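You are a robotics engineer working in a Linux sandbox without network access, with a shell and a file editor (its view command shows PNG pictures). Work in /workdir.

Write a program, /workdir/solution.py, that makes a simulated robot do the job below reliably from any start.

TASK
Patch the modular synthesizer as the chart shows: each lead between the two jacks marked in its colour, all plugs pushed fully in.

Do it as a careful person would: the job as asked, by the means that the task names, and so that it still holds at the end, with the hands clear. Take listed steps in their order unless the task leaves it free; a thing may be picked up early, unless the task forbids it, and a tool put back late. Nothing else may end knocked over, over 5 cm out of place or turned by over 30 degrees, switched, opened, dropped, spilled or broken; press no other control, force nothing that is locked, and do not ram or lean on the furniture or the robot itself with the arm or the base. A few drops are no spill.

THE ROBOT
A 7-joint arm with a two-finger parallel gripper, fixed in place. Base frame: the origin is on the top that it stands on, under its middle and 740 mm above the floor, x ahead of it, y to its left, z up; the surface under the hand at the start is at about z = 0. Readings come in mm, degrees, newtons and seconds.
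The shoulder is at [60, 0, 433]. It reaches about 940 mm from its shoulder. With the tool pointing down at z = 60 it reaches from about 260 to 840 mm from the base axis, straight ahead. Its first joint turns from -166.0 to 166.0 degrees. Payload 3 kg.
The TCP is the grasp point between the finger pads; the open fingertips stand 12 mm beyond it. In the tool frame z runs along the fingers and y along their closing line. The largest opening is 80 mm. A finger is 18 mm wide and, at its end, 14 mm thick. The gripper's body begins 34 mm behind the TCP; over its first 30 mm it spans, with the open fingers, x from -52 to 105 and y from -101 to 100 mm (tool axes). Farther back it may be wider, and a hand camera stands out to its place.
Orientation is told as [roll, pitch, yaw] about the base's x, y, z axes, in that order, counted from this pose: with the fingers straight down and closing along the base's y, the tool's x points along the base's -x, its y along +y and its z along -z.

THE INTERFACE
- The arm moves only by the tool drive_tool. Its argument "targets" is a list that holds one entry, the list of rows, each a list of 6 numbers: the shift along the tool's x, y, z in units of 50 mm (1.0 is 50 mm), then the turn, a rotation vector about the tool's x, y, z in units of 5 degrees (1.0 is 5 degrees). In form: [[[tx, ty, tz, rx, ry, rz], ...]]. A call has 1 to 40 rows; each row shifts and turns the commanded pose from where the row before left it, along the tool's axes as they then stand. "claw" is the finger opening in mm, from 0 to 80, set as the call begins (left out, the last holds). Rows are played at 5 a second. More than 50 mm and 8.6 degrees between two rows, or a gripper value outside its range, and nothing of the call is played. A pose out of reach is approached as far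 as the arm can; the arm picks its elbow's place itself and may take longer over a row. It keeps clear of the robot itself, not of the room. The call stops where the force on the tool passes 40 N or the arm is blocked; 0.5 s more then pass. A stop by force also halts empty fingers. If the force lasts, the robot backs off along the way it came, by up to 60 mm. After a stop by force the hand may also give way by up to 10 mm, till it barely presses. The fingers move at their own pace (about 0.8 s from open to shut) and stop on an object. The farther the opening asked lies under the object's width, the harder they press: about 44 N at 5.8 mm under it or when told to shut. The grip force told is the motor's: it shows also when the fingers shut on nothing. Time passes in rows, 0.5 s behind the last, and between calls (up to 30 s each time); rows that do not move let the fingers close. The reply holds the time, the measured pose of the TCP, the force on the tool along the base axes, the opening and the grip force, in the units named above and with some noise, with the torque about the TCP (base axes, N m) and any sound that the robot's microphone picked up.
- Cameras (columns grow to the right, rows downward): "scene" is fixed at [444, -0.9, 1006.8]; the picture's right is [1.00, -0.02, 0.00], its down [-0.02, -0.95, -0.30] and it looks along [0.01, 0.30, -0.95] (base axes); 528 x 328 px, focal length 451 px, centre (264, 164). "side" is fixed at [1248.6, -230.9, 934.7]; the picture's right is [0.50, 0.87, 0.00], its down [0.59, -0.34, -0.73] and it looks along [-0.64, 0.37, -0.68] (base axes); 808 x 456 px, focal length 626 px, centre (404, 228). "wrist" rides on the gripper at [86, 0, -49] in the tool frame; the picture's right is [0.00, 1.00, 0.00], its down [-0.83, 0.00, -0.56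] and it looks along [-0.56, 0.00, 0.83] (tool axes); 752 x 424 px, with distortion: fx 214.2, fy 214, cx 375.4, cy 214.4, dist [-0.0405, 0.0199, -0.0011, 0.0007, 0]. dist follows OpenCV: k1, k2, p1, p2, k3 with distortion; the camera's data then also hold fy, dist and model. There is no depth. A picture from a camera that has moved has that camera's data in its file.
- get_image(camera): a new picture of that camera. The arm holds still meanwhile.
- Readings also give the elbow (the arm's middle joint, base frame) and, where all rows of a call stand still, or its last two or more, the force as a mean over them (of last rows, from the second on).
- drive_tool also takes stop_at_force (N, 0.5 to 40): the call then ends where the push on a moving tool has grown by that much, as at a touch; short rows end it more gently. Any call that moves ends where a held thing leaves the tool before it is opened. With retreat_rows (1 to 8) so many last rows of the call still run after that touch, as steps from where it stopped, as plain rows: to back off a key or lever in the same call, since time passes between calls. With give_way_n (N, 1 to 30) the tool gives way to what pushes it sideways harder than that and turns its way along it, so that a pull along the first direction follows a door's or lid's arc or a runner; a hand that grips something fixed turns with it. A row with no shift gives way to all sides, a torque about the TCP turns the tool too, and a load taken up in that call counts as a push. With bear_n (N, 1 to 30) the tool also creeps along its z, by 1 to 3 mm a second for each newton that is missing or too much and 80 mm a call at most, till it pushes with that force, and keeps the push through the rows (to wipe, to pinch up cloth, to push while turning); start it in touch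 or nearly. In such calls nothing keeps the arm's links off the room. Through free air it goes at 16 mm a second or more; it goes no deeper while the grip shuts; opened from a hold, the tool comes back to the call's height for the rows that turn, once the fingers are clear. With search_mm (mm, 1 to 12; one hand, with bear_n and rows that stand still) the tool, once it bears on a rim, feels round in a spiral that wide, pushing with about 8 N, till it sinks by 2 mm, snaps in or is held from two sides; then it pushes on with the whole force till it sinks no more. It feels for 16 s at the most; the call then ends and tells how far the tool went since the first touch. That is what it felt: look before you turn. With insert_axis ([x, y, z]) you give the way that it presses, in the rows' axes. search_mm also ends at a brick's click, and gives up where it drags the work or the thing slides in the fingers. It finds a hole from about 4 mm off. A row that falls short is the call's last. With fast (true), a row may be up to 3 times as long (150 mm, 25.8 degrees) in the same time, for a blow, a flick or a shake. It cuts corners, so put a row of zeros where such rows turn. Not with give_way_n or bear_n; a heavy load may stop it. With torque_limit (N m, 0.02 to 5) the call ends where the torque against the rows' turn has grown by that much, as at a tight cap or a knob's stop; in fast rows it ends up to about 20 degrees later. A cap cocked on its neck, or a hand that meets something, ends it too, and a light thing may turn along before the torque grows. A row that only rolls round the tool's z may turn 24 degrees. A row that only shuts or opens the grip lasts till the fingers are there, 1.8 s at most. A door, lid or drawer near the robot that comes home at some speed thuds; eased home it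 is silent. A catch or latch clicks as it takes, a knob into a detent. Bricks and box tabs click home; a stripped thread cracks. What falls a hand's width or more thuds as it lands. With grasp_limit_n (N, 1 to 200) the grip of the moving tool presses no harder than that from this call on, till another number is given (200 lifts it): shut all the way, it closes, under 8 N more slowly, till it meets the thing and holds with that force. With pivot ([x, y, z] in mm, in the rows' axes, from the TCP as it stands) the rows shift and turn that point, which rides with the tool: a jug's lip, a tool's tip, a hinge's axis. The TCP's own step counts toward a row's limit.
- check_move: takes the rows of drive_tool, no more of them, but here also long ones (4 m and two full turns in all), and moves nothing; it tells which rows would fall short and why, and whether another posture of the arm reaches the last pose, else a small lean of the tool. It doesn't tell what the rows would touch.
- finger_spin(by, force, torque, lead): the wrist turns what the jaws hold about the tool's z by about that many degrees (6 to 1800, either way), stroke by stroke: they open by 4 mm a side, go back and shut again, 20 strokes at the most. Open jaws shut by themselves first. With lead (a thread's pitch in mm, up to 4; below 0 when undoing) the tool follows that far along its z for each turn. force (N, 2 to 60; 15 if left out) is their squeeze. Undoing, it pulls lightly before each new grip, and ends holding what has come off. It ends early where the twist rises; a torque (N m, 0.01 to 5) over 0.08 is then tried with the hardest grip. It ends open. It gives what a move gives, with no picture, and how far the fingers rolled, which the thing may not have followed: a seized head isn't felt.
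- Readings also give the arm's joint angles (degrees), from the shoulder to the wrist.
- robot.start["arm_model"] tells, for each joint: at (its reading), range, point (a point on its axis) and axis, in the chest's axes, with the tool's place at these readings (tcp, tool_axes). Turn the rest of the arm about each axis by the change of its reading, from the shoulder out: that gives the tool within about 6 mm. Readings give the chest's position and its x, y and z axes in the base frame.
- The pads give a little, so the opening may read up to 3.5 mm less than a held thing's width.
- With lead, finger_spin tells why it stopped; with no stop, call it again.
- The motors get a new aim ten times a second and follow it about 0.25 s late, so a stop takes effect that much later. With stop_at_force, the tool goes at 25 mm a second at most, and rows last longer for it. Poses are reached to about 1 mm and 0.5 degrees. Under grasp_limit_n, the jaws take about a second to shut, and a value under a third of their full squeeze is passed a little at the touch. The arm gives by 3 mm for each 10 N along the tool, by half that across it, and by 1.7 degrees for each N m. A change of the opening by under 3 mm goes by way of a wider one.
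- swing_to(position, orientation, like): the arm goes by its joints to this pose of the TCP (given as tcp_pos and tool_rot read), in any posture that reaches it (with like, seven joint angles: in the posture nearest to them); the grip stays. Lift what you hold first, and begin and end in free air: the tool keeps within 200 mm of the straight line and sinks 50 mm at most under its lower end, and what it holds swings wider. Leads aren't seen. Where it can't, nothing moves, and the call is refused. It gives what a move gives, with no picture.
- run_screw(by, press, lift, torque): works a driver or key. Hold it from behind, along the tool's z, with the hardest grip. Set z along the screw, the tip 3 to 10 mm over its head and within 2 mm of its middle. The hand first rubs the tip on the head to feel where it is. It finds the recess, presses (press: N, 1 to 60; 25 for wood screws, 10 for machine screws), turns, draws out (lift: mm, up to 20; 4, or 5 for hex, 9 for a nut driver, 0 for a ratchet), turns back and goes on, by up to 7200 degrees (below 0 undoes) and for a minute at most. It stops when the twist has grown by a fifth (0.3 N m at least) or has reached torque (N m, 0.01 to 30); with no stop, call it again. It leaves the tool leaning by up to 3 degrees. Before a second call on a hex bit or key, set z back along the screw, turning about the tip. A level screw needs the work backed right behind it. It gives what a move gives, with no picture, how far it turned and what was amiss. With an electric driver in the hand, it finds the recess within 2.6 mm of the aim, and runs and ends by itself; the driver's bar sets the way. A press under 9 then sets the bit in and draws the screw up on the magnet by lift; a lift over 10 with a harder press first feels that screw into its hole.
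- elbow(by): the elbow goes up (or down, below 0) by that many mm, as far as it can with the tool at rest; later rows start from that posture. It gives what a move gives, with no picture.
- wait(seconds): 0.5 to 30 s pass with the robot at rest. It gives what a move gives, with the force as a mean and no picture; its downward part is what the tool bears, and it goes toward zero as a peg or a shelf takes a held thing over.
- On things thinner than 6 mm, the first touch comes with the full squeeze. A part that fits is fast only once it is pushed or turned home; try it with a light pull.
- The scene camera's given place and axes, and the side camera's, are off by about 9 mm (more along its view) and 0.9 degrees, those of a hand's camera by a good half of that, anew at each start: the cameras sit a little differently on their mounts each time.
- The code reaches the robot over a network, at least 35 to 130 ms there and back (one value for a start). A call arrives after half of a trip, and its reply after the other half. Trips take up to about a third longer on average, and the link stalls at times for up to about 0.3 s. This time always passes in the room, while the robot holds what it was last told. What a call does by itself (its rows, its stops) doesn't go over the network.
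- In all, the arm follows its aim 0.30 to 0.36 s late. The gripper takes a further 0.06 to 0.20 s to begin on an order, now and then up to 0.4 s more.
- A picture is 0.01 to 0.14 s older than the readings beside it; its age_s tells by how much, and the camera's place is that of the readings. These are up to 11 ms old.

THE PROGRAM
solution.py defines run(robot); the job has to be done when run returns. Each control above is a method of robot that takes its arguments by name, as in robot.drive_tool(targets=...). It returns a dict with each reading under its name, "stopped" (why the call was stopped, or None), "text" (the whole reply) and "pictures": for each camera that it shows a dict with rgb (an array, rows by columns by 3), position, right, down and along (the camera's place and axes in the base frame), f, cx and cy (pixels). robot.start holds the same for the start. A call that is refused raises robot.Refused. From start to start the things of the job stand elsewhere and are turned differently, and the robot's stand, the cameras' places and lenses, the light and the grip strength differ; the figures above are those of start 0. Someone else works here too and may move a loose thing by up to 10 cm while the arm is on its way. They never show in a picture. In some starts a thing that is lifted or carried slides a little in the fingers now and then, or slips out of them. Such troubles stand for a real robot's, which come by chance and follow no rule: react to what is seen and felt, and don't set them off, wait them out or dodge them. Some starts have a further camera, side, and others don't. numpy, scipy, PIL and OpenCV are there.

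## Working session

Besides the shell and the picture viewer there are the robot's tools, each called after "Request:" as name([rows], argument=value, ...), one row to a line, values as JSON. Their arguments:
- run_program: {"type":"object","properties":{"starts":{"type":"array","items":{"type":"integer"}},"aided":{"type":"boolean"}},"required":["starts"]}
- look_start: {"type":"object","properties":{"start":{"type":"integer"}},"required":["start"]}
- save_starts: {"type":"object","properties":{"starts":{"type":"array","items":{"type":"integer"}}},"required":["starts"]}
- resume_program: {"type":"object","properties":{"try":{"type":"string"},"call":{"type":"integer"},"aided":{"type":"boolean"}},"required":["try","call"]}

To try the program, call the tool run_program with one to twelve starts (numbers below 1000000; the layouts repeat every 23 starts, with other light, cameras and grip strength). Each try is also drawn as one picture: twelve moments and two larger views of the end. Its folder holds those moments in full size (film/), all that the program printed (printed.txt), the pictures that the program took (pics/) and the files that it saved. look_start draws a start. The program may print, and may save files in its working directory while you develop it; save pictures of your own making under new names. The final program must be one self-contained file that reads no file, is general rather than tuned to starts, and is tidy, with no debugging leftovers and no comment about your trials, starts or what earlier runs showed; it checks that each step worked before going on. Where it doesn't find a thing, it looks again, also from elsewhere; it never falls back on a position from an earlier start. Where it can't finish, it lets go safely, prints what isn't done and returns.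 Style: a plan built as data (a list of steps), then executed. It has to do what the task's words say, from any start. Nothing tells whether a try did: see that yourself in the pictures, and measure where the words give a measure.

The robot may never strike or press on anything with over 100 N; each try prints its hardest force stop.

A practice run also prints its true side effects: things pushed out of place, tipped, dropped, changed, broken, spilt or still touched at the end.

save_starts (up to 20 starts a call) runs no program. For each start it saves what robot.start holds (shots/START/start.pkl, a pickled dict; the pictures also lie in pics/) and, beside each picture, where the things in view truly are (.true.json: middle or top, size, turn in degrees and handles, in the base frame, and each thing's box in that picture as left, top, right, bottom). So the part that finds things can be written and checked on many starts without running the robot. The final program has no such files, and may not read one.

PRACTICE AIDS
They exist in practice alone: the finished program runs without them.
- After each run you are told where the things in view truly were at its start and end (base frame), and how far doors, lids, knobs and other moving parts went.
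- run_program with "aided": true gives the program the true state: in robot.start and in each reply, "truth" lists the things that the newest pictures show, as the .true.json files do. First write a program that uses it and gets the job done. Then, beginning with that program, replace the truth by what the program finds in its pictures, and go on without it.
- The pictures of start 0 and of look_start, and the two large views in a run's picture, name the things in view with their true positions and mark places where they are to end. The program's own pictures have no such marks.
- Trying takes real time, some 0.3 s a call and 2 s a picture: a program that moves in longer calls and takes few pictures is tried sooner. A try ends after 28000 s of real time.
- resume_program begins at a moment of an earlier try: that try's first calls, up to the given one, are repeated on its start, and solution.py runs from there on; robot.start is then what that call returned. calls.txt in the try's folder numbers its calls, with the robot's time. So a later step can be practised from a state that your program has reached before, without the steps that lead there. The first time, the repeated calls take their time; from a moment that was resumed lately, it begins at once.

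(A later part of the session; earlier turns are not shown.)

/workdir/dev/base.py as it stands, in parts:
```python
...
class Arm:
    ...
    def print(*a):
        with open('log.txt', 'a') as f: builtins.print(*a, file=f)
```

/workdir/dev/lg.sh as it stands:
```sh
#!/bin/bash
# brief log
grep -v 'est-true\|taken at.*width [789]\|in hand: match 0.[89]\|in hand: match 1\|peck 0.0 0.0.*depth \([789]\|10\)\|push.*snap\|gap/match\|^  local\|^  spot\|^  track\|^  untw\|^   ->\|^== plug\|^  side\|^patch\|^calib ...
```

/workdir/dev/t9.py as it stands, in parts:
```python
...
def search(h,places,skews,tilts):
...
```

Request:
run_program(starts=[46,47,48,49,50,51,52,53,54,55,56,57])

```text
start 46: the program ran to its end; ended at 626 s after 405 calls; force stops 0; side effects: none; picture: runs/026_start46/film.png
truly, at the start (base frame, mm): yellow patch lead middle [326.0, 193.0, 2.0]; yellow plug middle [298.0, 80.0, 5.0], turned 176.0 degrees; yellow plug middle [338.0, 77.0, 5.0], turned 176.0 degrees; blue patch lead middle [770.0, 220.0, 2.0]; blue plug middle [723.0, 112.0, 5.0], turned 167.0 degrees; blue plug middle [762.0, 103.0, 5.0], turned 167.0 degrees; red patch lead middle [149.0, 405.0, 2.0]; red plug middle [99.0, 298.0, 5.0], turned 165.0 degrees; red plug middle [138.0, 288.0, 5.0], turned 165.0 degrees; green patch lead middle [595.0, 198.0, 2.0]; green plug middle [580.0, 82.0, 5.0], turned -178.0 degrees; green plug middle [620.0, 83.0, 5.0], turned -178.0 degrees; modular synthesizer middle [441.0, 351.0, 34.0], turned -2.0 degrees
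truly, at the end (base frame, mm): yellow patch lead middle [343.0, 312.0, 77.0]; yellow plug middle [326.0, 310.0, 63.0], turned -171.0 degrees; yellow plug middle [396.0, 314.0, 63.0], turned 24.0 degrees; blue patch lead middle [379.0, 328.0, 85.0]; blue plug middle [361.0, 312.0, 63.0], turned -169.0 degrees; blue plug middle [466.0, 317.0, 63.0], turned 43.0 degrees; red patch lead middle [444.0, 342.0, 105.0]; red plug middle [431.0, 315.0, 63.0], turned -178.0 degrees; red plug middle [536.0, 321.0, 63.0], turned 68.0 degrees; green patch lead middle [473.0, 324.0, 92.0]; green plug middle [571.0, 322.0, 63.0], turned 7.0 degrees; green plug middle [501.0, 319.0, 63.0], turned -30.0 degrees
All leads are patched.

start 47: the program ran to its end; ended at 862 s after 516 calls; force stops 0; side effects: none; picture: runs/026_start47/film.png
truly, at the start (base frame, mm): yellow patch lead middle [108.0, 390.0, 4.0]; yellow plug middle [102.0, 273.0, 5.0], turned -175.0 degrees; yellow plug middle [141.0, 279.0, 5.0], turned -170.0 degrees; blue patch lead middle [706.0, 272.0, 2.0]; blue plug middle [665.0, 163.0, 5.0], turned 169.0 degrees; blue plug middle [704.0, 155.0, 5.0], turned 169.0 degrees; red patch lead middle [65.0, 394.0, 2.0]; red plug middle [-1.0, 310.0, 5.0], turned 160.0 degrees; red plug middle [17.0, 278.0, 5.0], turned 151.0 degrees; green patch lead middle [442.0, 226.0, 2.0]; green plug middle [431.0, 109.0, 5.0], turned -176.0 degrees; green plug middle [471.0, 112.0, 5.0], turned -176.0 degrees
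truly, at the end (base frame, mm): yellow patch lead middle [279.0, 313.0, 84.0]; yellow plug middle [240.0, 243.0, 63.0], turned -158.0 degrees; yellow plug middle [310.0, 249.0, 63.0], turned -133.0 degrees; blue patch lead middle [307.0, 311.0, 93.0]; blue plug middle [275.0, 246.0, 63.0], turned -165.0 degrees; blue plug middle [380.0, 254.0, 63.0], turned 8.0 degrees; red patch lead middle [386.0, 237.0, 66.0]; red plug middle [450.0, 260.0, 63.0], turned 118.0 degrees; red plug middle [345.0, 251.0, 63.0], turned -5.0 degrees; green patch lead middle [455.0, 263.0, 92.0]; green plug middle [485.0, 263.0, 63.0], turned 72.0 degrees; green plug middle [415.0, 257.0, 63.0], turned -21.0 degrees
All leads are patched.

start 48: the program ran to its end; ended at 801 s after 479 calls; force stops 0; side effects: none; picture: runs/026_start48/film.png
truly, at the start (base frame, mm): yellow patch lead middle [370.0, 196.0, 2.0]; yellow plug middle [299.0, 103.0, 5.0], turned 152.0 degrees; yellow plug middle [334.0, 84.0, 5.0], turned 152.0 degrees; blue patch lead middle [699.0, 259.0, 4.0]; blue plug middle [732.0, 146.0, 5.0], turned -152.0 degrees; blue plug middle [769.0, 165.0, 5.0], turned -155.0 degrees; red patch lead middle [114.0, 393.0, 2.0]; red plug middle [73.0, 283.0, 5.0], turned 169.0 degrees; red plug middle [113.0, 276.0, 5.0], turned 169.0 degrees; green patch lead middle [701.0, 234.0, 4.0]; green plug middle [620.0, 145.0, 5.0], turned 142.0 degrees; green plug middle [662.0, 126.0, 5.0], turned 147.0 degrees; modular synthesizer middle [450.0, 282.0, 34.0], turned -6.0 degrees; patch chart middle [585.0, 588.0, 133.0], turned -2.0 degrees
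truly, at the end (base frame, mm): yellow patch lead middle [357.0, 310.0, 83.0]; yellow plug middle [324.0, 247.0, 63.0], turned -77.0 degrees; yellow plug middle [394.0, 240.0, 63.0], turned 79.0 degrees; blue patch lead middle [408.0, 243.0, 78.0]; blue plug middle [464.0, 234.0, 63.0], turned 131.0 degrees; blue plug middle [359.0, 244.0, 63.0], turned 4.0 degrees; red patch lead middle [432.0, 236.0, 84.0]; red plug middle [429.0, 237.0, 63.0], turned -175.0 degrees; red plug middle [533.0, 227.0, 63.0], turned -45.0 degrees; green patch lead middle [535.0, 218.0, 88.0]; green plug middle [568.0, 223.0, 63.0], turned -121.0 degrees; green plug middle [499.0, 230.0, 63.0], turned -173.0 degrees
All leads are patched.

start 49: the program ran to its end; ended at 939 s after 563 calls; force stops 0; side effects: none; picture: runs/026_start49/film.png
truly, at the start (base frame, mm): yellow patch lead middle [287.0, -68.0, 2.0]; yellow plug middle [172.0, -46.0, 5.0], turned 89.0 degrees; yellow plug middle [171.0, -86.0, 5.0], turned 89.0 degrees; blue patch lead middle [161.0, -527.0, 2.0]; blue plug middle [53.0, -571.0, 5.0], turned 121.0 degrees; blue plug middle [74.0, -605.0, 5.0], turned 122.0 degrees; red patch lead middle [307.0, 36.0, 2.0]; red plug middle [189.0, 33.0, 5.0], turned 102.0 degrees; red plug middle [197.0, -6.0, 5.0], turned 102.0 degrees; green patch lead middle [251.0, -456.0, 3.0]; green plug middle [139.0, -494.0, 5.0], turned 115.0 degrees; green plug middle [165.0, -535.0, 5.0], turned 124.0 degrees; patch chart middle [506.0, -235.0, 133.0], turned -96.0 degrees; modular synthesizer middle [267.0, -295.0, 34.0], turned -81.0 degrees
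truly, at the end (base frame, mm): yellow patch lead middle [299.0, -248.0, 92.0]; yellow plug middle [249.0, -277.0, 63.0], turned 7.0 degrees; yellow plug middle [214.0, -216.0, 63.0], turned -75.0 degrees; blue patch lead middle [252.0, -319.0, 62.0]; blue plug middle [231.0, -247.0, 63.0], turned 123.0 degrees; blue plug middle [284.0, -338.0, 63.0], turned -175.0 degrees; red patch lead middle [300.0, -366.0, 78.0]; red plug middle [318.0, -399.0, 63.0], turned -35.0 degrees; red plug middle [266.0, -307.0, 63.0], turned 119.0 degrees; green patch lead middle [326.0, -382.0, 94.0]; green plug middle [336.0, -429.0, 63.0], turned 54.0 degrees; green plug middle [301.0, -368.0, 63.0], turned -66.0 degrees
All leads are patched.

start 50: the program ran to its end; ended at 681 s after 438 calls; force stops 0; side effects: none; picture: runs/026_start50/film.png
truly, at the start (base frame, mm): yellow patch lead middle [263.0, 262.0, 2.0]; yellow plug middle [237.0, 153.0, 5.0], turned 164.0 degrees; yellow plug middle [276.0, 142.0, 5.0], turned 164.0 degrees; blue patch lead middle [697.0, 213.0, 4.0]; blue plug middle [748.0, 106.0, 5.0], turned -144.0 degrees; blue plug middle [780.0, 131.0, 5.0], turned -147.0 degrees; red patch lead middle [135.0, 387.0, 2.0]; red plug middle [146.0, 270.0, 5.0], turned -165.0 degrees; red plug middle [184.0, 280.0, 5.0], turned -165.0 degrees; green patch lead middle [717.0, 209.0, 5.0]; green plug middle [632.0, 134.0, 5.0], turned 149.0 degrees; green plug middle [658.0, 105.0, 5.0], turned 148.0 degrees; patch chart middle [367.0, 564.0, 133.0], turned -9.0 degrees; modular synthesizer middle [441.0, 275.0, 34.0], turned -1.0 degrees
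truly, at the end (base frame, mm): yellow patch lead middle [356.0, 269.0, 90.0]; yellow plug middle [317.0, 231.0, 63.0], turned -169.0 degrees; yellow plug middle [388.0, 230.0, 63.0], turned -154.0 degrees; blue patch lead middle [369.0, 251.0, 86.0]; blue plug middle [353.0, 231.0, 63.0], turned 175.0 degrees; blue plug middle [458.0, 229.0, 63.0], turned 11.0 degrees; red patch lead middle [491.0, 211.0, 60.0]; red plug middle [528.0, 228.0, 63.0], turned 47.0 degrees; red plug middle [423.0, 229.0, 63.0], turned -178.0 degrees; green patch lead middle [488.0, 210.0, 87.0]; green plug middle [493.0, 229.0, 63.0], turned 170.0 degrees; green plug middle [562.0, 228.0, 63.0], turned -153.0 degrees
All leads are patched.

start 51: the program ran to its end; ended at 830 s after 494 calls; force stops 0; side effects: none; picture: runs/026_start51/film.png
truly, at the start (base frame, mm): yellow patch lead middle [331.0, 238.0, 2.0]; yellow plug middle [261.0, 144.0, 5.0], turned 153.0 degrees; yellow plug middle [297.0, 126.0, 5.0], turned 153.0 degrees; blue patch lead middle [741.0, 242.0, 2.0]; blue plug middle [753.0, 125.0, 5.0], turned -165.0 degrees; blue plug middle [791.0, 135.0, 5.0], turned -165.0 degrees; red patch lead middle [165.0, 340.0, 2.0]; red plug middle [122.0, 231.0, 5.0], turned 168.0 degrees; red plug middle [161.0, 222.0, 5.0], turned 168.0 degrees; green patch lead middle [619.0, 217.0, 2.0]; green plug middle [597.0, 100.0, 5.0], turned -162.0 degrees; green plug middle [635.0, 112.0, 5.0], turned -162.0 degrees; modular synthesizer middle [444.0, 323.0, 34.0], turned 11.0 degrees; patch chart middle [483.0, 564.0, 133.0], turned -3.0 degrees
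truly, at the end (base frame, mm): yellow patch lead middle [335.0, 229.0, 68.0]; yellow plug middle [417.0, 253.0, 63.0], turned -36.0 degrees; yellow plug middle [351.0, 231.0, 63.0], turned -154.0 degrees; blue patch lead middle [391.0, 249.0, 77.0]; blue plug middle [384.0, 242.0, 63.0], turned -165.0 degrees; blue plug middle [484.0, 275.0, 63.0], turned -43.0 degrees; red patch lead middle [526.0, 282.0, 91.0]; red plug middle [451.0, 264.0, 63.0], turned -150.0 degrees; red plug middle [550.0, 297.0, 63.0], turned 120.0 degrees; green patch lead middle [550.0, 363.0, 94.0]; green plug middle [517.0, 286.0, 63.0], turned -178.0 degrees; green plug middle [583.0, 308.0, 63.0], turned -24.0 degrees; modular synthesizer middle [453.0, 313.0, 34.0], turned 18.0 degrees
All leads are patched.

start 52: the program ran to its end; ended at 822 s after 496 calls; force stops 0; side effects: none; picture: runs/026_start52/film.png
truly, at the start (base frame, mm): yellow patch lead middle [196.0, 437.0, 2.0]; yellow plug middle [183.0, 321.0, 5.0], turned -177.0 degrees; yellow plug middle [223.0, 323.0, 5.0], turned -177.0 degrees; blue patch lead middle [600.0, 200.0, 2.0]; blue plug middle [617.0, 84.0, 5.0], turned -162.0 degrees; blue plug middle [655.0, 97.0, 5.0], turned -162.0 degrees; red patch lead middle [174.0, 201.0, 2.0]; red plug middle [208.0, 89.0, 5.0], turned -153.0 degrees; red plug middle [244.0, 107.0, 5.0], turned -153.0 degrees; green patch lead middle [656.0, 305.0, 2.0]; green plug middle [664.0, 188.0, 5.0], turned -167.0 degrees; green plug middle [703.0, 197.0, 5.0], turned -167.0 degrees
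truly, at the end (base frame, mm): yellow patch lead middle [428.0, 251.0, 89.0]; yellow plug middle [340.0, 244.0, 63.0], turned -174.0 degrees; yellow plug middle [409.0, 251.0, 63.0], turned 80.0 degrees; blue patch lead middle [395.0, 278.0, 77.0]; blue plug middle [375.0, 248.0, 63.0], turned -61.0 degrees; blue plug middle [479.0, 259.0, 63.0], turned -89.0 degrees; red patch lead middle [493.0, 235.0, 64.0]; red plug middle [549.0, 267.0, 63.0], turned 161.0 degrees; red plug middle [444.0, 255.0, 63.0], turned 23.0 degrees; green patch lead middle [511.0, 296.0, 91.0]; green plug middle [583.0, 271.0, 63.0], turned -148.0 degrees; green plug middle [514.0, 263.0, 63.0], turned 13.0 degrees
All leads are patched.

start 53: the program ran to its end; ended at 1380 s after 788 calls; force stops 1, the hardest at 40 N; side effects: none; picture: runs/026_start53/film.png
truly, at the start (base frame, mm): yellow patch lead middle [266.0, 115.0, 2.0]; yellow plug middle [208.0, 13.0, 5.0], turned 160.0 degrees; yellow plug middle [246.0, 0.0, 5.0], turned 160.0 degrees; blue patch lead middle [515.0, -320.0, 2.0]; blue plug middle [398.0, -334.0, 5.0], turned 106.0 degrees; blue plug middle [409.0, -372.0, 5.0], turned 106.0 degrees; red patch lead middle [351.0, 214.0, 3.0]; red plug middle [236.0, 187.0, 5.0], turned 114.0 degrees; red plug middle [259.0, 139.0, 6.0], turned 118.0 degrees; green patch lead middle [479.0, -142.0, 2.0]; green plug middle [392.0, -221.0, 5.0], turned 142.0 degrees; green plug middle [424.0, -245.0, 5.0], turned 142.0 degrees; patch chart middle [685.0, 29.0, 133.0], turned -51.0 degrees; modular synthesizer middle [461.0, -47.0, 34.0], turned -46.0 degrees
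truly, at the end (base frame, mm): yellow patch lead middle [377.0, -44.0, 76.0]; yellow plug middle [392.0, -42.0, 63.0], turned -180.0 degrees; yellow plug middle [343.0, 8.0, 63.0], turned 131.0 degrees; blue patch lead middle [468.0, -21.0, 80.0]; blue plug middle [367.0, -17.0, 63.0], turned 132.0 degrees; blue plug middle [441.0, -92.0, 63.0], turned 97.0 degrees; red patch lead middle [415.0, -79.0, 77.0]; red plug middle [490.0, -142.0, 63.0], turned -148.0 degrees; red plug middle [417.0, -67.0, 63.0], turned -55.0 degrees; green patch lead middle [525.0, -101.0, 116.0]; green plug middle [515.0, -167.0, 64.0], turned -71.0 degrees; green plug middle [466.0, -117.0, 63.0], turned -67.0 degrees
All leads are patched.

start 54: the program ran to its end; ended at 1041 s after 609 calls; force stops 1, the hardest at 40 N; side effects: none; picture: runs/026_start54/film.png
truly, at the start (base frame, mm): yellow patch lead middle [319.0, 217.0, 2.0]; yellow plug middle [283.0, 105.0, 5.0], turned 172.0 degrees; yellow plug middle [323.0, 100.0, 5.0], turned 172.0 degrees; blue patch lead middle [650.0, 196.0, 2.0]; blue plug middle [694.0, 87.0, 5.0], turned -148.0 degrees; blue plug middle [728.0, 108.0, 5.0], turned -148.0 degrees; red patch lead middle [154.0, 377.0, 2.0]; red plug middle [154.0, 273.0, 5.0], turned -165.0 degrees; red plug middle [192.0, 283.0, 5.0], turned -165.0 degrees; green patch lead middle [630.0, 326.0, 3.0]; green plug middle [650.0, 209.0, 5.0], turned -163.0 degrees; green plug middle [694.0, 228.0, 5.0], turned -157.0 degrees; patch chart middle [319.0, 528.0, 133.0], turned 1.0 degrees
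truly, at the end (base frame, mm): yellow patch lead middle [413.0, 195.0, 88.0]; yellow plug middle [333.0, 200.0, 63.0], turned 119.0 degrees; yellow plug middle [403.0, 198.0, 63.0], turned 179.0 degrees; blue patch lead middle [422.0, 223.0, 87.0]; blue plug middle [473.0, 196.0, 63.0], turned -82.0 degrees; blue plug middle [368.0, 199.0, 63.0], turned 100.0 degrees; red patch lead middle [492.0, 186.0, 69.0]; red plug middle [543.0, 195.0, 63.0], turned 13.0 degrees; red plug middle [438.0, 197.0, 63.0], turned -180.0 degrees; green patch lead middle [499.0, 197.0, 75.0]; green plug middle [508.0, 196.0, 63.0], turned 16.0 degrees; green plug middle [578.0, 194.0, 63.0], turned -31.0 degrees
All leads are patched.

start 55: the program ran to its end; ended at 796 s after 464 calls; force stops 0; side effects: none; picture: runs/026_start55/film.png
truly, at the start (base frame, mm): yellow patch lead middle [216.0, 322.0, 2.0]; yellow plug middle [194.0, 207.0, 5.0], turned 179.0 degrees; yellow plug middle [234.0, 206.0, 5.0], turned 179.0 degrees; blue patch lead middle [624.0, 234.0, 2.0]; blue plug middle [652.0, 120.0, 5.0], turned -156.0 degrees; blue plug middle [689.0, 136.0, 5.0], turned -156.0 degrees; red patch lead middle [100.0, 381.0, 2.0]; red plug middle [108.0, 264.0, 5.0], turned -166.0 degrees; red plug middle [147.0, 273.0, 5.0], turned -166.0 degrees; green patch lead middle [618.0, 237.0, 5.0]; green plug middle [536.0, 150.0, 5.0], turned 165.0 degrees; green plug middle [575.0, 140.0, 5.0], turned 165.0 degrees; modular synthesizer middle [433.0, 293.0, 34.0], turned -1.0 degrees; patch chart middle [433.0, 569.0, 133.0], turned -4.0 degrees
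truly, at the end (base frame, mm): yellow patch lead middle [379.0, 264.0, 92.0]; yellow plug middle [380.0, 249.0, 63.0], turned 73.0 degrees; yellow plug middle [310.0, 251.0, 63.0], turned 174.0 degrees; blue patch lead middle [358.0, 243.0, 79.0]; blue plug middle [345.0, 250.0, 63.0], turned -111.0 degrees; blue plug middle [450.0, 247.0, 63.0], turned 117.0 degrees; red patch lead middle [439.0, 282.0, 92.0]; red plug middle [520.0, 245.0, 63.0], turned -48.0 degrees; red plug middle [415.0, 248.0, 63.0], turned 174.0 degrees; green patch lead middle [517.0, 306.0, 82.0]; green plug middle [485.0, 246.0, 63.0], turned -13.0 degrees; green plug middle [555.0, 244.0, 63.0], turned 165.0 degrees
All leads are patched.

start 56: the program ran to its end; ended at 813 s after 529 calls; force stops 0; side effects: none; picture: runs/026_start56/film.png
truly, at the start (base frame, mm): yellow patch lead middle [170.0, 274.0, 2.0]; yellow plug middle [171.0, 157.0, 5.0], turned -170.0 degrees; yellow plug middle [210.0, 164.0, 5.0], turned -170.0 degrees; blue patch lead middle [644.0, 241.0, 4.0]; blue plug middle [670.0, 124.0, 5.0], turned -162.0 degrees; blue plug middle [701.0, 143.0, 5.0], turned -161.0 degrees; red patch lead middle [215.0, 189.0, 3.0]; red plug middle [193.0, 77.0, 5.0], turned 171.0 degrees; red plug middle [233.0, 71.0, 5.0], turned 171.0 degrees; green patch lead middle [594.0, 186.0, 2.0]; green plug middle [508.0, 106.0, 5.0], turned 143.0 degrees; green plug middle [540.0, 82.0, 5.0], turned 143.0 degrees; modular synthesizer middle [400.0, 306.0, 34.0], turned -6.0 degrees; patch chart middle [372.0, 572.0, 133.0], turned -5.0 degrees
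truly, at the end (base frame, mm): yellow patch lead middle [333.0, 310.0, 98.0]; yellow plug middle [343.0, 265.0, 63.0], turned 41.0 degrees; yellow plug middle [273.0, 273.0, 63.0], turned -158.0 degrees; blue patch lead middle [381.0, 309.0, 91.0]; blue plug middle [412.0, 258.0, 63.0], turned -40.0 degrees; blue plug middle [308.0, 269.0, 63.0], turned -170.0 degrees; red patch lead middle [377.0, 242.0, 64.0]; red plug middle [377.0, 262.0, 63.0], turned -174.0 degrees; red plug middle [482.0, 252.0, 63.0], turned -90.0 degrees; green patch lead middle [494.0, 318.0, 107.0]; green plug middle [517.0, 248.0, 63.0], turned 61.0 degrees; green plug middle [447.0, 255.0, 63.0], turned -180.0 degrees
All leads are patched.

start 57: the program ran to its end; ended at 1538 s after 962 calls; force stops 2, the hardest at 40 N; side effects: none; picture: runs/026_start57/film.png
truly, at the start (base frame, mm): yellow patch lead middle [168.0, 379.0, 2.0]; yellow plug middle [215.0, 272.0, 5.0], turned -147.0 degrees; yellow plug middle [249.0, 294.0, 5.0], turned -147.0 degrees; blue patch lead middle [712.0, 212.0, 2.0]; blue plug middle [677.0, 100.0, 5.0], turned 172.0 degrees; blue plug middle [716.0, 95.0, 5.0], turned 172.0 degrees; red patch lead middle [151.0, 208.0, 2.0]; red plug middle [175.0, 93.0, 5.0], turned -158.0 degrees; red plug middle [212.0, 108.0, 5.0], turned -158.0 degrees; green patch lead middle [563.0, 196.0, 2.0]; green plug middle [556.0, 79.0, 5.0], turned -174.0 degrees; green plug middle [596.0, 83.0, 5.0], turned -174.0 degrees; patch chart middle [344.0, 589.0, 133.0], turned -4.0 degrees
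truly, at the end (base frame, mm): yellow patch lead middle [311.0, 257.0, 94.0]; yellow plug middle [317.0, 237.0, 63.0], turned -176.0 degrees; yellow plug middle [384.0, 217.0, 63.0], turned 177.0 degrees; blue patch lead middle [390.0, 234.0, 82.0]; blue plug middle [350.0, 227.0, 63.0], turned 180.0 degrees; blue plug middle [451.0, 196.0, 63.0], turned 102.0 degrees; red patch lead middle [438.0, 177.0, 61.0]; red plug middle [417.0, 206.0, 63.0], turned 162.0 degrees; red plug middle [518.0, 175.0, 63.0], turned -40.0 degrees; green patch lead middle [503.0, 157.0, 75.0]; green plug middle [484.0, 186.0, 63.0], turned 158.0 degrees; green plug middle [551.0, 165.0, 63.0], turned -132.0 degrees
Could not plug the blue lead into jack 5: the fingers missed the lead.
All leads are patched.
```

```bash
cd /workdir; for d in runs/026_*; do echo "--- $d"; grep -E 'TROUBLE|synth moved|FORCE|heard [pt]|RAKE|FAILED|AGAIN|UNPLUG|pull at|comb|draped' $d/log.txt | sed -E 's/\[(-?[0-9.]+, ){6}-?[0-9.]+\]//; s/ +/ /g; s/stopped in row [0-9]+: the force on the tool passed its limit at 40 N \(the readings are from//' | cut -c1-130; grep -o 'snaps.*' $d/log.txt | tr '\n' ' '; done
```

```text
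--- runs/026_start46
 pull at [139. -74. 0.] from z 148, 0 45 past 76
 synth moved [ 5.9 11.2 5.4] 0.98
 comb ((26, 0), (0, -9), (-20, 0)) 1.3774091819352274
snaps 8 --- runs/026_start47
 pull at [ 50. -73. -0.] from z 91, 0 45 past 0
 synth moved [-0.8 -3.3 -1.4] 0.65
 TROUBLE there is no room to let the other plug down t=641 call=387
snaps 8 --- runs/026_start48
 pull at [-89. -73. 0.] from z 92, 0 45 past 0
 synth moved [ 0.6 -2.5 0.4] 0.82
 TROUBLE the fingers missed the lead t=392 call=241
 pull at [ 73. -78. 0.] from z 95, 0 -15 past 0
 heard thud call 286
 comb ((26, 0), (0, -9), (-20, 0)) 0.49786818902420166
snaps 8 --- runs/026_start49
 pull at [158. 26. 0.] from z 158, 0 45 past 90
 pull at [158. 26. 0.] from z 158, 0 45 past 0
 synth moved [48.4 -5.1 20.4] 1.00
snaps 8 --- runs/026_start50
 pull at [-158. -10. 0.] from z 100, 0 45 past 90
snaps 8 --- runs/026_start51
 pull at [160. -68. 0.] from z 170, 0 45 past 67
 pull at [-101. -74. 0.] from z 92, 0 45 past 0
 synth moved [ 8.7 -9.6 7.1] 0.96
snaps 8 --- runs/026_start52
 pull at [159. -36. 0.] from z 135, 0 45 past 0
 synth moved [ 4.8 11. 4.6] 0.56
 synth moved [-0.2 2.1 1. ] 1.00
 PRESS AGAIN 4 3.4031349602376864
snaps 8 --- runs/026_start53
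 pull at [ 61. -73. -0.] from z 90, 0 45 past 0
 FORCE STOP 356 the force on the tool passed its limit at 40 N (the readings are from after the stop); the {'position': [611.39361
 TROUBLE the arm fell short of a pose t=698 call=396
 TROUBLE in let_go there is no clear way to a pose
 pull at [-156. -77. -0.] from z 192, 0 55 past 66
 TROUBLE there is no clear way to a pose t=779 call=438
 TROUBLE in let_go there is no clear way to a pose
 TROUBLE the arm fell short of a pose t=902 call=497
 TROUBLE in let_go there is no clear way to a pose
 TROUBLE the tip did not find the hole t=1095 call=625
 TROUBLE in let_go there is no clear way to a pose
 pull at [-139. -77. -0.] from z 138, 0 55 past 76
snaps 8 --- runs/026_start54
 pull at [-103. -74. -0.] from z 90, 0 45 past 0
 synth moved [ 6. -12.8 8.5] 0.67
 pull at [161. 58. 0.] from z 95, 0 20 past 74
 pull at [157. -38. 0.] from z 114, 0 45 past 0
 synth moved [ 0.3 -3.3 -1.3] 0.66
 synth moved [ 2.6 -2.4 0.1] 0.70
 synth moved [-3.3 1.8 -0. ] 0.90
 synth moved [2.7 1.3 0.1] 0.85
 FORCE STOP 449  af {'stop_at_force': 2.5}
 synth moved [ 0.2 -2.7 -0.2] 0.61
 PRESS AGAIN 5 7.21777793564285
snaps 8 --- runs/026_start55
 pull at [160. -67. 1.] from z 94, 0 -15 past 67
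 pull at [157. 23. 1.] from z 168, 0 45 past 0
snaps 8 --- runs/026_start56
 pull at [-161. -56. 0.] from z 171, 0 55 past 76
 TROUBLE the fingers missed the lead t=276 call=177
 TROUBLE the fingers missed the lead t=301 call=195
snaps 8 --- runs/026_start57
 pull at [102. -75. 0.] from z 90, 0 45 past 0
 synth moved [ -8.3 -13. -6.6] 0.83
 TROUBLE the fingers missed the lead t=727 call=435
 FORCE STOP 576  af {'claw': 0}
 FORCE STOP 681  af {'stop_at_force': 2.5}
FAILED plug the blue lead into jack 5 the fingers missed the lead
 PRESS AGAIN 1 3.4856645057833937
 UNPLUG 1
 heard pop call 882
snaps 7 snaps 8 
```

```bash
cd /workdir && for d in runs/026_*; do awk -v d=${d#runs/026_start} '/pull at/{p=p $0} /forces/{ if (p !~ /past 0$/ || p ~ /past.*past/) print d, p, $0; p=""}' $d/log.txt | sed -E 's/ +/ /g; s/ [0-9]+:[012]\b/ ./g'; done; dev/lg.sh 026_start53 150 | grep -v 'heard snap\|forces' | sed -n '14,75p'
```

```text
46 pull at [139. -74. 0.] from z 148, 0 45 past 76 forces . . . 186:6 . . . . . . . . .
49 pull at [158. 26. 0.] from z 158, 0 45 past 90 pull at [158. 26. 0.] from z 158, 0 45 past 0 forces 113:7 . 130:6 . 154:7 . 154:4 . 181:5 . 216:7 . 258:7 . . . . . . .
50 pull at [-158. -10. 0.] from z 100, 0 45 past 90 forces . . . . . . . . . . . .
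51 pull at [160. -68. 0.] from z 170, 0 45 past 67 forces . . . . . . . . . . . .
53 pull at [-156. -77. -0.] from z 192, 0 55 past 66 forces . . . . . . . . . . . .
53 pull at [-139. -77. -0.] from z 138, 0 55 past 76 forces . . . . . . . . . . . . .
54 pull at [161. 58. 0.] from z 95, 0 20 past 74 forces . . . . . . . . . . .
55 pull at [160. -67. 1.] from z 94, 0 -15 past 67 forces . . . . . . . . . . . .
56 pull at [-161. -56. 0.] from z 171, 0 55 past 76 forces . . . . . . . . . . . .
 no way False [335.5 -51.5 107.1] 228 -46 [ 211.9 -294.3 216.4] 117 28 
blue open [4] [([-30,-188,8],0,0)] t=364 c210 map06
red open [3,6] [([-277,-25,3],-16,-4),([-328,-9,4],-20,0)] t=414 c243 map07
 grasp red plug [-326 -3 5.] turn -20 tilt 35
red open [3,6] [([15,-236,8],-177,0),([331,-310,5],99,0)] t=464 c268 map08
 leaning skew 9 40.0
 leaning skew 9 40.0
red open [6] [([-14,-246,2],-34,0)] t=521 c301 map09
yellow open [0,2] [([-213,-151,4],26,0),([-178,-132,4],27,0)] t=571 c334 map10
 grasp yellow plug [-185 -119 4.] turn 160 tilt -12
 no way False [350.1 126.8 298 ] 51 0 [350.1 126.8 580 ] 51 0 
 FORCE STOP 356 the force on the tool passed its limit at 40 N (the readings are from after the stop); the {'position': [611.3936177293024,239.5710201
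yellow open [0,2] [([-7,-233,5],-120,-7),([355,-275,4],112,0)] t=650 c370 map11
 TROUBLE the arm fell short of a pose t=698 c396
 no way False [336.8 0.4 114.2] 228 -46 [ 356.7 -376.1 300 ] 228 0 
 SWING refused
 TROUBLE in let_go there is no clear way to a pose
yellow open [0,2] [([-20,-260,5],5,0)] t=720 c414 map12
 grasp yellow plug [ -24 -224 6.] turn 0 tilt 0
 taken at [-0 0.2 0.4] z 12.7 width 5.5
 pull at [-156 -77 -0.] from z 192,0 55 past 66
 no way False [237.6 54.6 476.9] 229 55 [237.6 54.6 580 ] 229 0 
 SWING refused
 TROUBLE there is no clear way to a pose t=779 c438
 no way False [238.3 54.4 502.2] 229 55 [238.3 54.4 580 ] 229 0 
 SWING refused
 TROUBLE in let_go there is no clear way to a pose
yellow open [0,2] [([-192,-122,6],81,-3),([-250,-78,4],2,0)] t=830 c457 map13
 leaning skew 18 44.0
 leaning skew 18 44.0
 peck 0.0 0.0 [ 0 0.3 -0.1] depth 2.0 [0.6 0.1 0.5]
 TROUBLE the arm fell short of a pose t=902 c497
 no way False [336.8 1.5 116.3] 228 -47 [ 300.6 -205 300 ] 228 0 
 SWING refused
 TROUBLE in let_go there is no clear way to a pose
yellow open [0,2] [([-68,-198,8],5,0),([-97,-59,58],-3,12)] t=924 c515 map14
 peck 0.0 0.0 [-2.3 -2.3 6.8] depth -8.7 [0.3 0.8 0 ]
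 peck -1.8 0.0 [-2.8 -2.6 6 ] depth -7.7 [ 0.8 0.5 -0.2]
 peck 1.8 0.0 [ 0.2 -0.3 0.5] depth -1.1 [0.2 0.2 0.3]
 peck 3.6 0.0 [0.3 0.5 0.1] depth -0.2 [ 0.2 -0.1 1.2]
 peck 5.4 0.0 [0.4 0.3 0.1] depth -0.1 [-0.8 0.6 -0.3]
 peck 4.5 1.4 [-0.3 -0.4 -0.3] depth -0.4 [ 0.9 -0.2 1 ]
 peck 2.7 1.4 [ 0.5 -0.1 0.2] depth -0.4 [0.7 0.9 1.7]
 peck 4.5 -1.4 [ 0.5 0 -0.4] depth -0.4 [ 0.5 -0.9 0.8]
 peck 2.7 -1.4 [-0.7 0 0.3] depth -0.4 [0.2 0.5 2.4]
 peck 0.9 1.4 [-2.5 1 -0.3] depth -0.3 [1.8 0.7 1.9]
 peck 0.9 -1.4 [ 0.1 -0.7 -0.3] depth -0.1 [ 0.7 -0.3 1.3]
 peck 6.3 -1.4 [ 0.2 -0 -0.2] depth -0.4 [-0.1 -0.7 0.7]
 peck 6.3 1.4 [0.4 0.2 0.2] depth -0.3 [0.3 0.3 1.3]
 peck 7.2 0.0 [-0.5 -0.1 0.2] depth -0.4 [0.7 0.4 1.2]
 peck 8.1 1.4 [-0.2 -0.2 -0.1] depth -0.2 [ 0.2 -0.4 2 ]
 peck -0.9 1.4 [-2 -1.5 0.7] depth -2.0 [-0.6 -0.7 0.2]
 peck 8.1 -1.4 [-0.1 -0.2 0.6] depth -0.3 [ 0.7 -0.3 1 ]
 peck -0.9 -1.4 [-1.1 -1.5 0.9] depth -3.1 [ 1.4 0 -0.1]
 peck 9.0 0.0 [-0.1 -0.5 -0.3] depth -0.1 [-0.1 0.2 1.2]
 TROUBLE the tip did not find the hole t=1095 c625
 no way False [333.3 -3.8 116 ] 227 -41 [ 300.6 -205 300 ] 227 0 
 SWING refused
 TROUBLE in let_go there is no clear way to a pose
yellow open [0,2] [([-42,-169,7],-52,0),([-81,-28,62],-14,12)] t=1116 c643 map15
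 grasp yellow plug [ -13 -147 7.] turn 20 tilt 0
 taken at [-0.2 -1.1 -0.1] z 12.2 width 5.7
```

```bash
cd /workdir && grep -n '' runs/026_start53/log.txt | grep -v 'peck\|gap/m\|heard\|forces\|local\|in hand\|spot\|track' | sed -E 's/ +/ /g; s/, /,/g' | awk '/t=571/{p=1} p' | cut -c1-210 | head -64
```

```text
96:yellow open [0,2] [([-213,-151,4],26,0),([-178,-132,4],27,0)] t=571 call=334 map10
97: untwist [271.7 166.3 217.4] [-63.3,41.5,91.7,157.3,-43.7,68.5,35.3] 571.4
98: -> [-3.6,-2.7,42.2,156.3,3.0,44.5,-2.0] None 574.9
99: -> [-3.9,3.2,41.4,151.8,-3.9,35.5,3.3] None 576.1
100: -> [41.2,7.4,-2.9,147.2,0.9,25.4,-0.3] None 578.4
101: grasp yellow plug [-185. -119. 4.] turn 160 tilt -12 litter 6
102: taken at [-0.3 -0.8 0.1] z 14.0 width 8.2
104: no way False [350.1 126.8 298. ] 51 0 [350.1 126.8 580. ] 51 0 [152.8,47.1,-120.4,165.5,49.8,55.4,117.5]
105: untwist [350.1 126.8 298. ] [152.8,47.1,-120.4,165.5,49.8,55.4,117.5] 602.4
106: -> [126.2,67.2,-101.7,150.9,68.5,75.8,105.1] None 604.5
107: -> [114.5,62.7,-95.5,138.6,67.3,73.4,107.4] None 605.8
108: -> [103.0,59.4,-88.7,125.6,65.0,71.8,111.2] None 607.2
109: untwist [350. 126. 579.4] [123.1,73.0,-141.2,131.2,40.2,111.7,103.0] 611.8
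110: -> [115.7,68.0,-133.1,122.3,45.9,109.5,106.0] None 613.0
111: -> [106.5,64.0,-125.1,111.5,50.9,108.6,109.4] None 614.3
112: -> [97.5,58.2,-115.6,98.9,52.9,106.3,115.1] None 615.7
113: FORCE STOP 356 the force on the tool passed its limit at 40 N (the readings are from after the stop); the {'position': [611.3936177293024,239.5710201168698,579.4],'orientation': [0.0,0.0,-129.3998254669862
114: -> [84.8,60.1,-110.7,85.0,59.4,110.1,117.7] the force on the tool passed its limit at 40 N (the readings are from after the stop); the commanded pose is now the measured one 617.2
115:yellow open [0,2] [([-7,-233,5],-120,-7),([355,-275,4],112,0)] t=650 call=370 map11
116: taken at [ 0.5 -0.1 -0.8] z 15.2 width 8.0
117: untwist [404.6 -26.2 156.5] [31.2,11.2,-26.5,158.2,88.7,14.7,-129.2] 680.0
118: -> [4.6,9.7,0.1,161.5,57.0,6.0,-99.3] None 681.8
119: -> [-25.5,9.4,16.3,163.0,-18.6,8.3,-38.6] None 684.5
120: side 4 clear 4.3 bend -25
123: TROUBLE the arm fell short of a pose [-109.7,72.7,34.7,150.4,-145.3,3.4,11.6] t=698 call=396
125: no way False [336.8 0.4 114.2] 228 -46 [ 356.7 -376.1 300. ] 228 0 [-110.5,68.3,37.4,153.6,-142.9,2.5,12.3]
126: untwist [336.8 0.4 114.2] [-110.5,68.3,37.4,153.6,-142.9,2.5,12.3] 701.0
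127: -> [-106.2,61.9,45.2,157.3,-133.3,13.1,14.6] None 702.5
128: -> [-100.4,55.4,53.2,158.8,-119.4,22.3,15.0] None 703.8
129: SWING refused
130: TROUBLE in let_go there is no clear way to a pose
131:yellow open [0,2] [([-20,-260,5],5,0)] t=720 call=414 map12
132: untwist [ 369.3 -190.9 214.2] [-109.7,34.0,75.1,141.2,-34.5,66.2,27.2] 719.5
133: -> [-72.6,8.3,39.7,145.9,-7.9,42.1,5.5] None 722.4
134: -> [-26.2,7.1,-5.2,148.4,1.9,24.4,-1.8] None 724.7
135: grasp yellow plug [ -24. -224. 6.] turn 0 tilt 0 litter 6
136: taken at [-0. 0.2 0.4] z 12.7 width 5.5
137: pull at [-156. -77. -0.] from z 192,0 55 past 66
139: no way False [237.6 54.6 476.9] 229 55 [237.6 54.6 580. ] 229 0 [159.3,49.2,-132.9,147.1,-4.4,113.3,-48.2]
140: untwist [237.6 54.6 476.9] [159.3,49.2,-132.9,147.1,-4.4,113.3,-48.2] 778.6
141: SWING refused
142: TROUBLE there is no clear way to a pose [159.3,49.2,-132.9,147.1,-4.4,113.3,-48.2] t=779 call=438
144: no way False [238.3 54.4 502.2] 229 55 [238.3 54.4 580. ] 229 0 [158.7,49.7,-134.5,144.1,-6.2,116.4,-50.8]
145: untwist [238.3 54.4 502.2] [158.7,49.7,-134.5,144.1,-6.2,116.4,-50.8] 781.8
146: SWING refused
147: TROUBLE in let_go there is no clear way to a pose
149:yellow open [0,2] [([-192,-122,6],81,-3),([-250,-78,4],2,0)] t=830 call=457 map13
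150: untwist [ 366.5 -191.6 215.6] [48.8,39.6,-77.6,140.9,38.9,69.4,-31.3] 829.7
151: -> [14.1,8.9,-44.8,145.7,9.4,42.4,-7.4] None 832.5
152: -> [-26.2,7.4,-5.6,147.7,1.3,25.0,-1.4] None 834.6
153: leaning skew 18 44.0
154: leaning skew 18 44.0
155: taken at [-0.4 0.2 -1.3] z 15.1 width 8.6
157: untwist [398.6 -28.3 158.6] [18.4,9.2,-14.7,159.4,86.8,12.8,-129.5] 878.2
158: -> [2.8,8.8,1.3,162.3,55.7,6.1,-99.7] None 879.9
159: -> [-27.0,8.8,17.8,163.3,-16.5,8.9,-41.1] None 882.6
160: side 4 clear 3.9 bend -25
164: TROUBLE the arm fell short of a pose [-109.3,72.7,34.7,150.0,-146.4,2.4,12.5] t=902 call=497
166: no way False [336.8 1.5 116.3] 228 -47 [ 300.6 -205. 300. ] 228 0 [-110.2,68.3,37.5,153.3,-144.1,1.6,13.3]
167: untwist [336.8 1.5 116.3] [-110.2,68.3,37.5,153.3,-144.1,1.6,13.3] 904.9
168: -> [-105.5,61.4,45.2,157.0,-134.1,12.0,15.6] None 906.4
169: -> [-101.1,56.0,53.4,159.1,-119.6,22.4,14.1] None 907.8
170: SWING refused
171: TROUBLE in let_go there is no clear way to a pose
```

View /workdir/runs/026_start53/film.png

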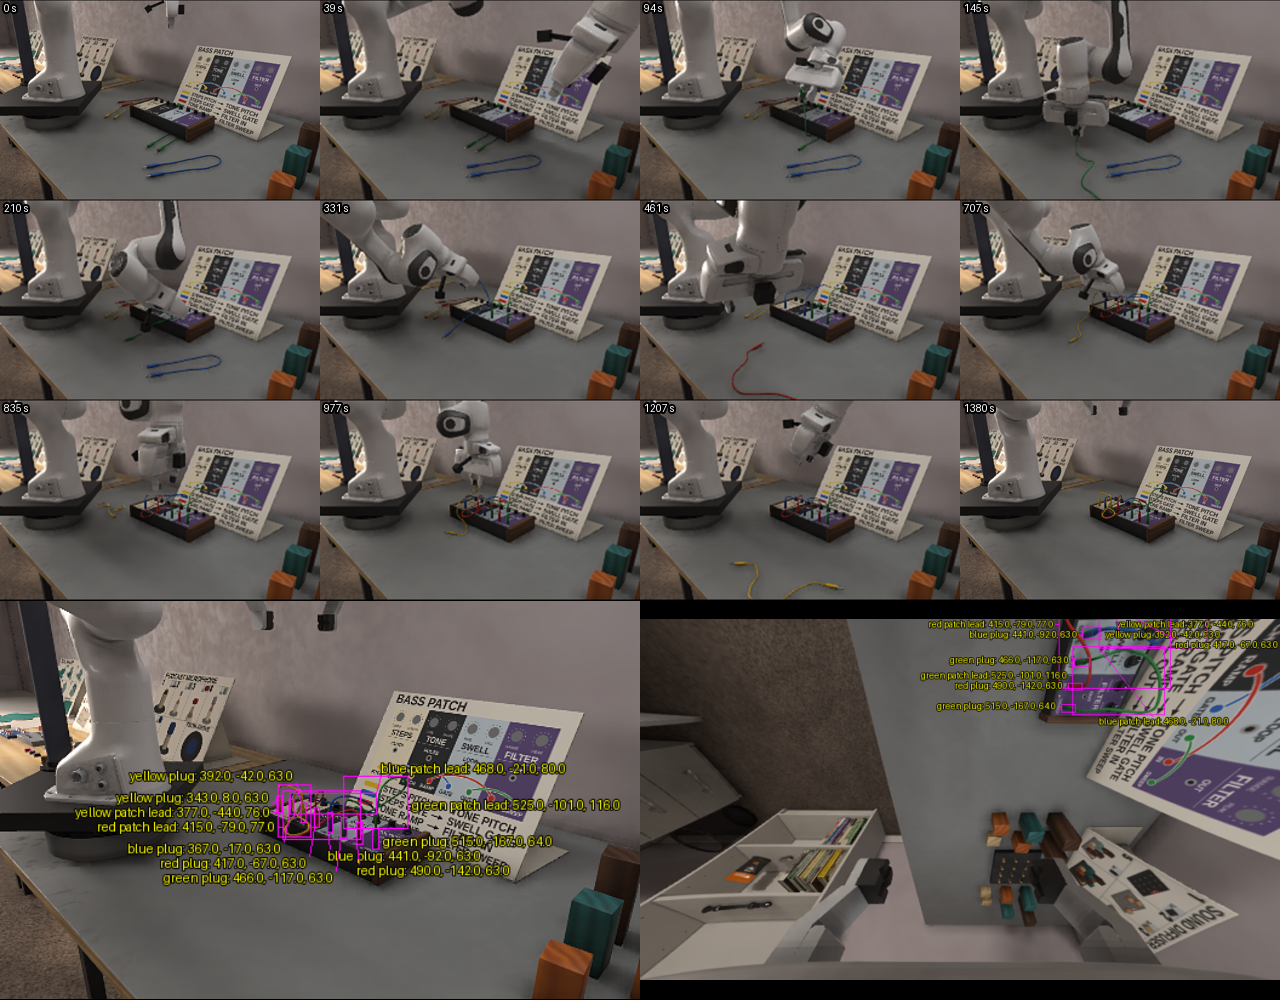

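```bash
cd /workdir && cat > dev/sides.py <<'EOF'
import glob,re,sys
rows=[]
for f in sorted(glob.glob('/workdir/runs/0*_start*/log.txt')):
    run,s=re.search(r'(\d+)_start(\d+)',f).groups()
    if int(run)<int(sys.argv[1]): continue
    side=None
    for l in open(f):
        if l.startswith('== plug'): j=int(l.split()[-1])-1
        if 'AGAIN' in l: j=int(l.split()[2])
        if m:=re.match(r'  side (\S+) clear (\S+) bend (\S+)',l): side=m.groups()
        if side and (l.startswith('  push') or 'TROUBLE' in l):
            q=re.search(r'\[((-?[0-9.]+, ){6}-?[0-9.]+)\]',l)
            q=[round(float(x)) for x in q[1].split(',')] if q else None
            if int(side[2])<float(sys.argv[2]) and (int(s)%23==7 or 'TROUBLE' in l or abs(q[4])>75): rows.append((int(s)%23,j,run,side[0],side[2],str(q).replace(' ',''),l[10:28] if 'TROUBLE' in l else ''))
            side=None
for r in sorted(rows): print(*r)
EOF
python3 dev/sides.py 19 -5; grep order runs/02*_start7/log.txt runs/026_start53/log.txt; python3 - <<'EOF'
import pickle,glob
s=pickle.load(open(sorted(glob.glob('/workdir/shots/*/start.pkl'))[0],'rb'))
m=s['arm_model']; print([j['range'] for j in m['joints']] if 'joints' in m else m)
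EOF
```

```text
0 3 026 0 -10 [19,37,11,132,104,36,-166] 
1 0 020 8 -19 [49,30,-12,158,118,55,-185] 
1 2 026 0 -20 [-16,41,39,148,115,24,-197] 
1 3 020 0 -13 [22,32,5,146,110,43,-179] 
1 3 026 0 -15 [11,33,15,146,110,38,-182] 
2 1 022 0 -23 [-22,17,44,166,-20,-5,-45] the hand was stopp
2 3 026 0 -14 [16,33,5,139,110,40,-171] 
2 4 022 0 -8 [-2,38,21,134,102,32,-171] 
4 1 022 0 -15 [-2,34,22,147,112,35,-186] 
4 1 026 0 -15 [-6,36,24,147,110,38,-187] 
4 3 026 0 -8 [9,35,10,139,103,41,-173] 
6 0 022 20 -22 [-7,36,25,147,119,36,-189] 
6 1 026 0 -8 [36,34,-11,144,106,55,-174] 
6 3 022 8 -20 [1,34,10,140,117,43,-177] 
7 0 021 4 -24 [-110,73,35,151,-146,4,11] the arm fell short
7 0 021 4 -25 [-55,34,29,159,120,34,-202] 
7 0 026 4 -20 [-110,69,37,153,-142,8,11] the tip did not fi
7 0 026 4 -25 [-109,73,35,150,-146,2,12] the arm fell short
7 0 026 4 -25 [-110,73,35,150,-145,3,12] the arm fell short
7 0 026 4 -25 [-110,83,51,167,35,-31,-157] 
7 1 020 0 -18 [-62,38,31,153,112,32,-198] 
7 1 021 4 -19 [-109,75,34,147,-129,3,-6] 
7 1 021 4 -19 [-110,76,33,147,-128,3,-8] 
7 1 026 4 -19 [-110,76,34,147,-128,3,-7] 
7 2 021 0 -18 [-83,61,24,157,-54,-27,-64] 
7 2 026 0 -19 [-82,60,24,157,-56,-27,-62] 
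7 3 020 0 -10 [-24,31,-2,148,106,49,-179] 
7 3 021 0 -10 [-104,70,44,158,-10,-13,-109] 
7 3 026 0 -11 [-93,67,29,148,-75,-17,-48] 
7 4 021 0 -9 [-96,65,37,150,-48,-11,-70] 
7 4 021 0 -9 [-98,65,44,155,-16,-11,-97] 
7 4 026 0 -9 [-98,66,45,154,-10,-10,-102] 
8 0 022 8 -23 [-4,34,28,150,119,32,-191] 
8 1 022 4 -23 [6,32,16,148,118,38,-184] 
8 1 026 0 -11 [28,31,-10,149,108,51,-177] 
8 3 022 0 -16 [34,34,-13,142,116,52,-170] 
9 0 022 4 -21 [-8,36,31,151,117,34,-194] 
9 3 022 0 -12 [16,34,6,140,108,44,-174] 
9 3 026 0 -12 [16,34,7,139,108,40,-173] 
10 0 021 16 -21 [3,36,28,151,116,33,-193] 
10 0 026 16 -19 [18,31,14,152,115,44,-188] 
10 1 020 12 -20 [-4,38,31,147,115,31,-192] 
10 1 021 12 -20 [-24,52,36,161,-26,-25,-72] the tip did not fi
10 3 020 0 -24 [12,34,14,143,120,38,-182] 
10 3 026 0 -22 [-11,40,33,142,118,29,-190] 
10 4 020 8 -25 [-100,47,152,132,-20,92,-32] the robot refused 
11 0 022 8 -24 [-14,39,35,148,120,27,-196] 
11 1 026 12 -23 [6,32,15,149,118,39,-185] 
11 2 022 0 -21 [0,35,20,143,118,35,-183] 
11 3 022 0 -17 [-28,48,43,136,111,16,-189] 
11 5 022 0 -7 [27,38,-11,131,107,48,-162] 
11 5 026 0 -15 [48,40,-31,138,119,60,-160] 
14 3 022 4 -19 [-4,39,28,142,114,32,-186] 
14 5 022 0 -16 [6,36,18,136,110,32,-173] 
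16 2 021 0 -7 [-133,44,46,154,94,16,-192] 
17 1 020 8 -8 [52,31,-16,158,108,58,-187] 
17 2 020 0 -13 [-50,73,32,146,-118,-1,-16] 
17 3 020 0 -10 [38,32,-8,151,106,55,-181] 
18 3 020 0 -8 [-132,41,40,154,101,22,-194] 
19 0 022 16 -22 [-58,50,72,169,-14,-12,-75] the synthesizer is
19 1 022 12 -21 [-61,49,65,167,-36,-11,-58] the synthesizer is
19 4 022 0 -21 [-66,52,86,159,49,-10,-121] the synthesizer is
20 0 020 48 -19 [14,30,-5,160,115,54,-190] 
20 0 021 36 -20 [-10,30,13,159,115,44,-195] 
20 1 020 36 -21 [14,31,-11,161,121,61,-189] 
20 1 021 24 -22 [-90,80,34,143,-156,-2,21] 
20 1 021 28 -22 [-88,75,34,148,-137,3,2] 
20 2 020 32 -22 [-90,75,34,146,-147,1,14] 
20 2 021 24 -19 [-90,74,35,147,-131,4,-1] 
20 3 020 28 -20 [8,30,-14,158,118,56,-185] 
20 3 021 16 -22 [-100,80,36,146,-129,6,-6] 
21 0 021 8 -21 [-6,37,30,149,116,32,-192] 
22 1 022 0 -17 [-114,75,34,146,-126,3,-7] 
22 3 022 0 -8 [-48,33,14,146,103,40,-180] 
runs/020_start7/log.txt:== choose the order of the jacks
runs/020_start7/log.txt:order [5, 7, 1, 4, 3, 6, 0, 2]
runs/021_start7/log.txt:== choose the order of the jacks
runs/021_start7/log.txt:order [5, 7, 1, 4, 3, 6, 0, 2]
runs/026_start53/log.txt:== choose the order of the jacks
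runs/026_start53/log.txt:order [5, 7, 1, 4, 3, 6, 0, 2]
{'at': [-4.87, -28.55, -0.38, 159.09, -0.24, 49.47, -5.02], 'range': [[-164.0, 164.0], [-99.0, 99.0], [-164.0, 164.0], [6.0, 174.0], [-164.0, 164.0], [-33.0, 179.0], [-209.0, 119.0]], 'point': [[60.0, 0.0, 0.0], [60.0, 0.0, 0.0], [-90.5, 12.8, 277.6], [-18.3, 6.1, 317.0], [325.8, -24.6, 130.1], [325.8, -24.6, 130.1], [413.4, -32.4, 23.1]], 'axis': [[0.0, 0.0, 1.0], [0.0848, 0.9964, 0.0], [-0.4762, 0.0405, 0.8784], [0.0907, 0.9959, 0.0032], [0.757, -0.0668, -0.65], [0.088, 0.9961, 0.0], [-0.0001, 0.0, -1.0]], 'slides': [False, False, False, False, False, False, False], 'tcp': [413.4, -32.4, -76.9], 'tool_axes': [[-1.0, 0.0004, 0.0001], [0.0004, 1.0, 0.0], [-0.0001, 0.0, -1.0]]}
```

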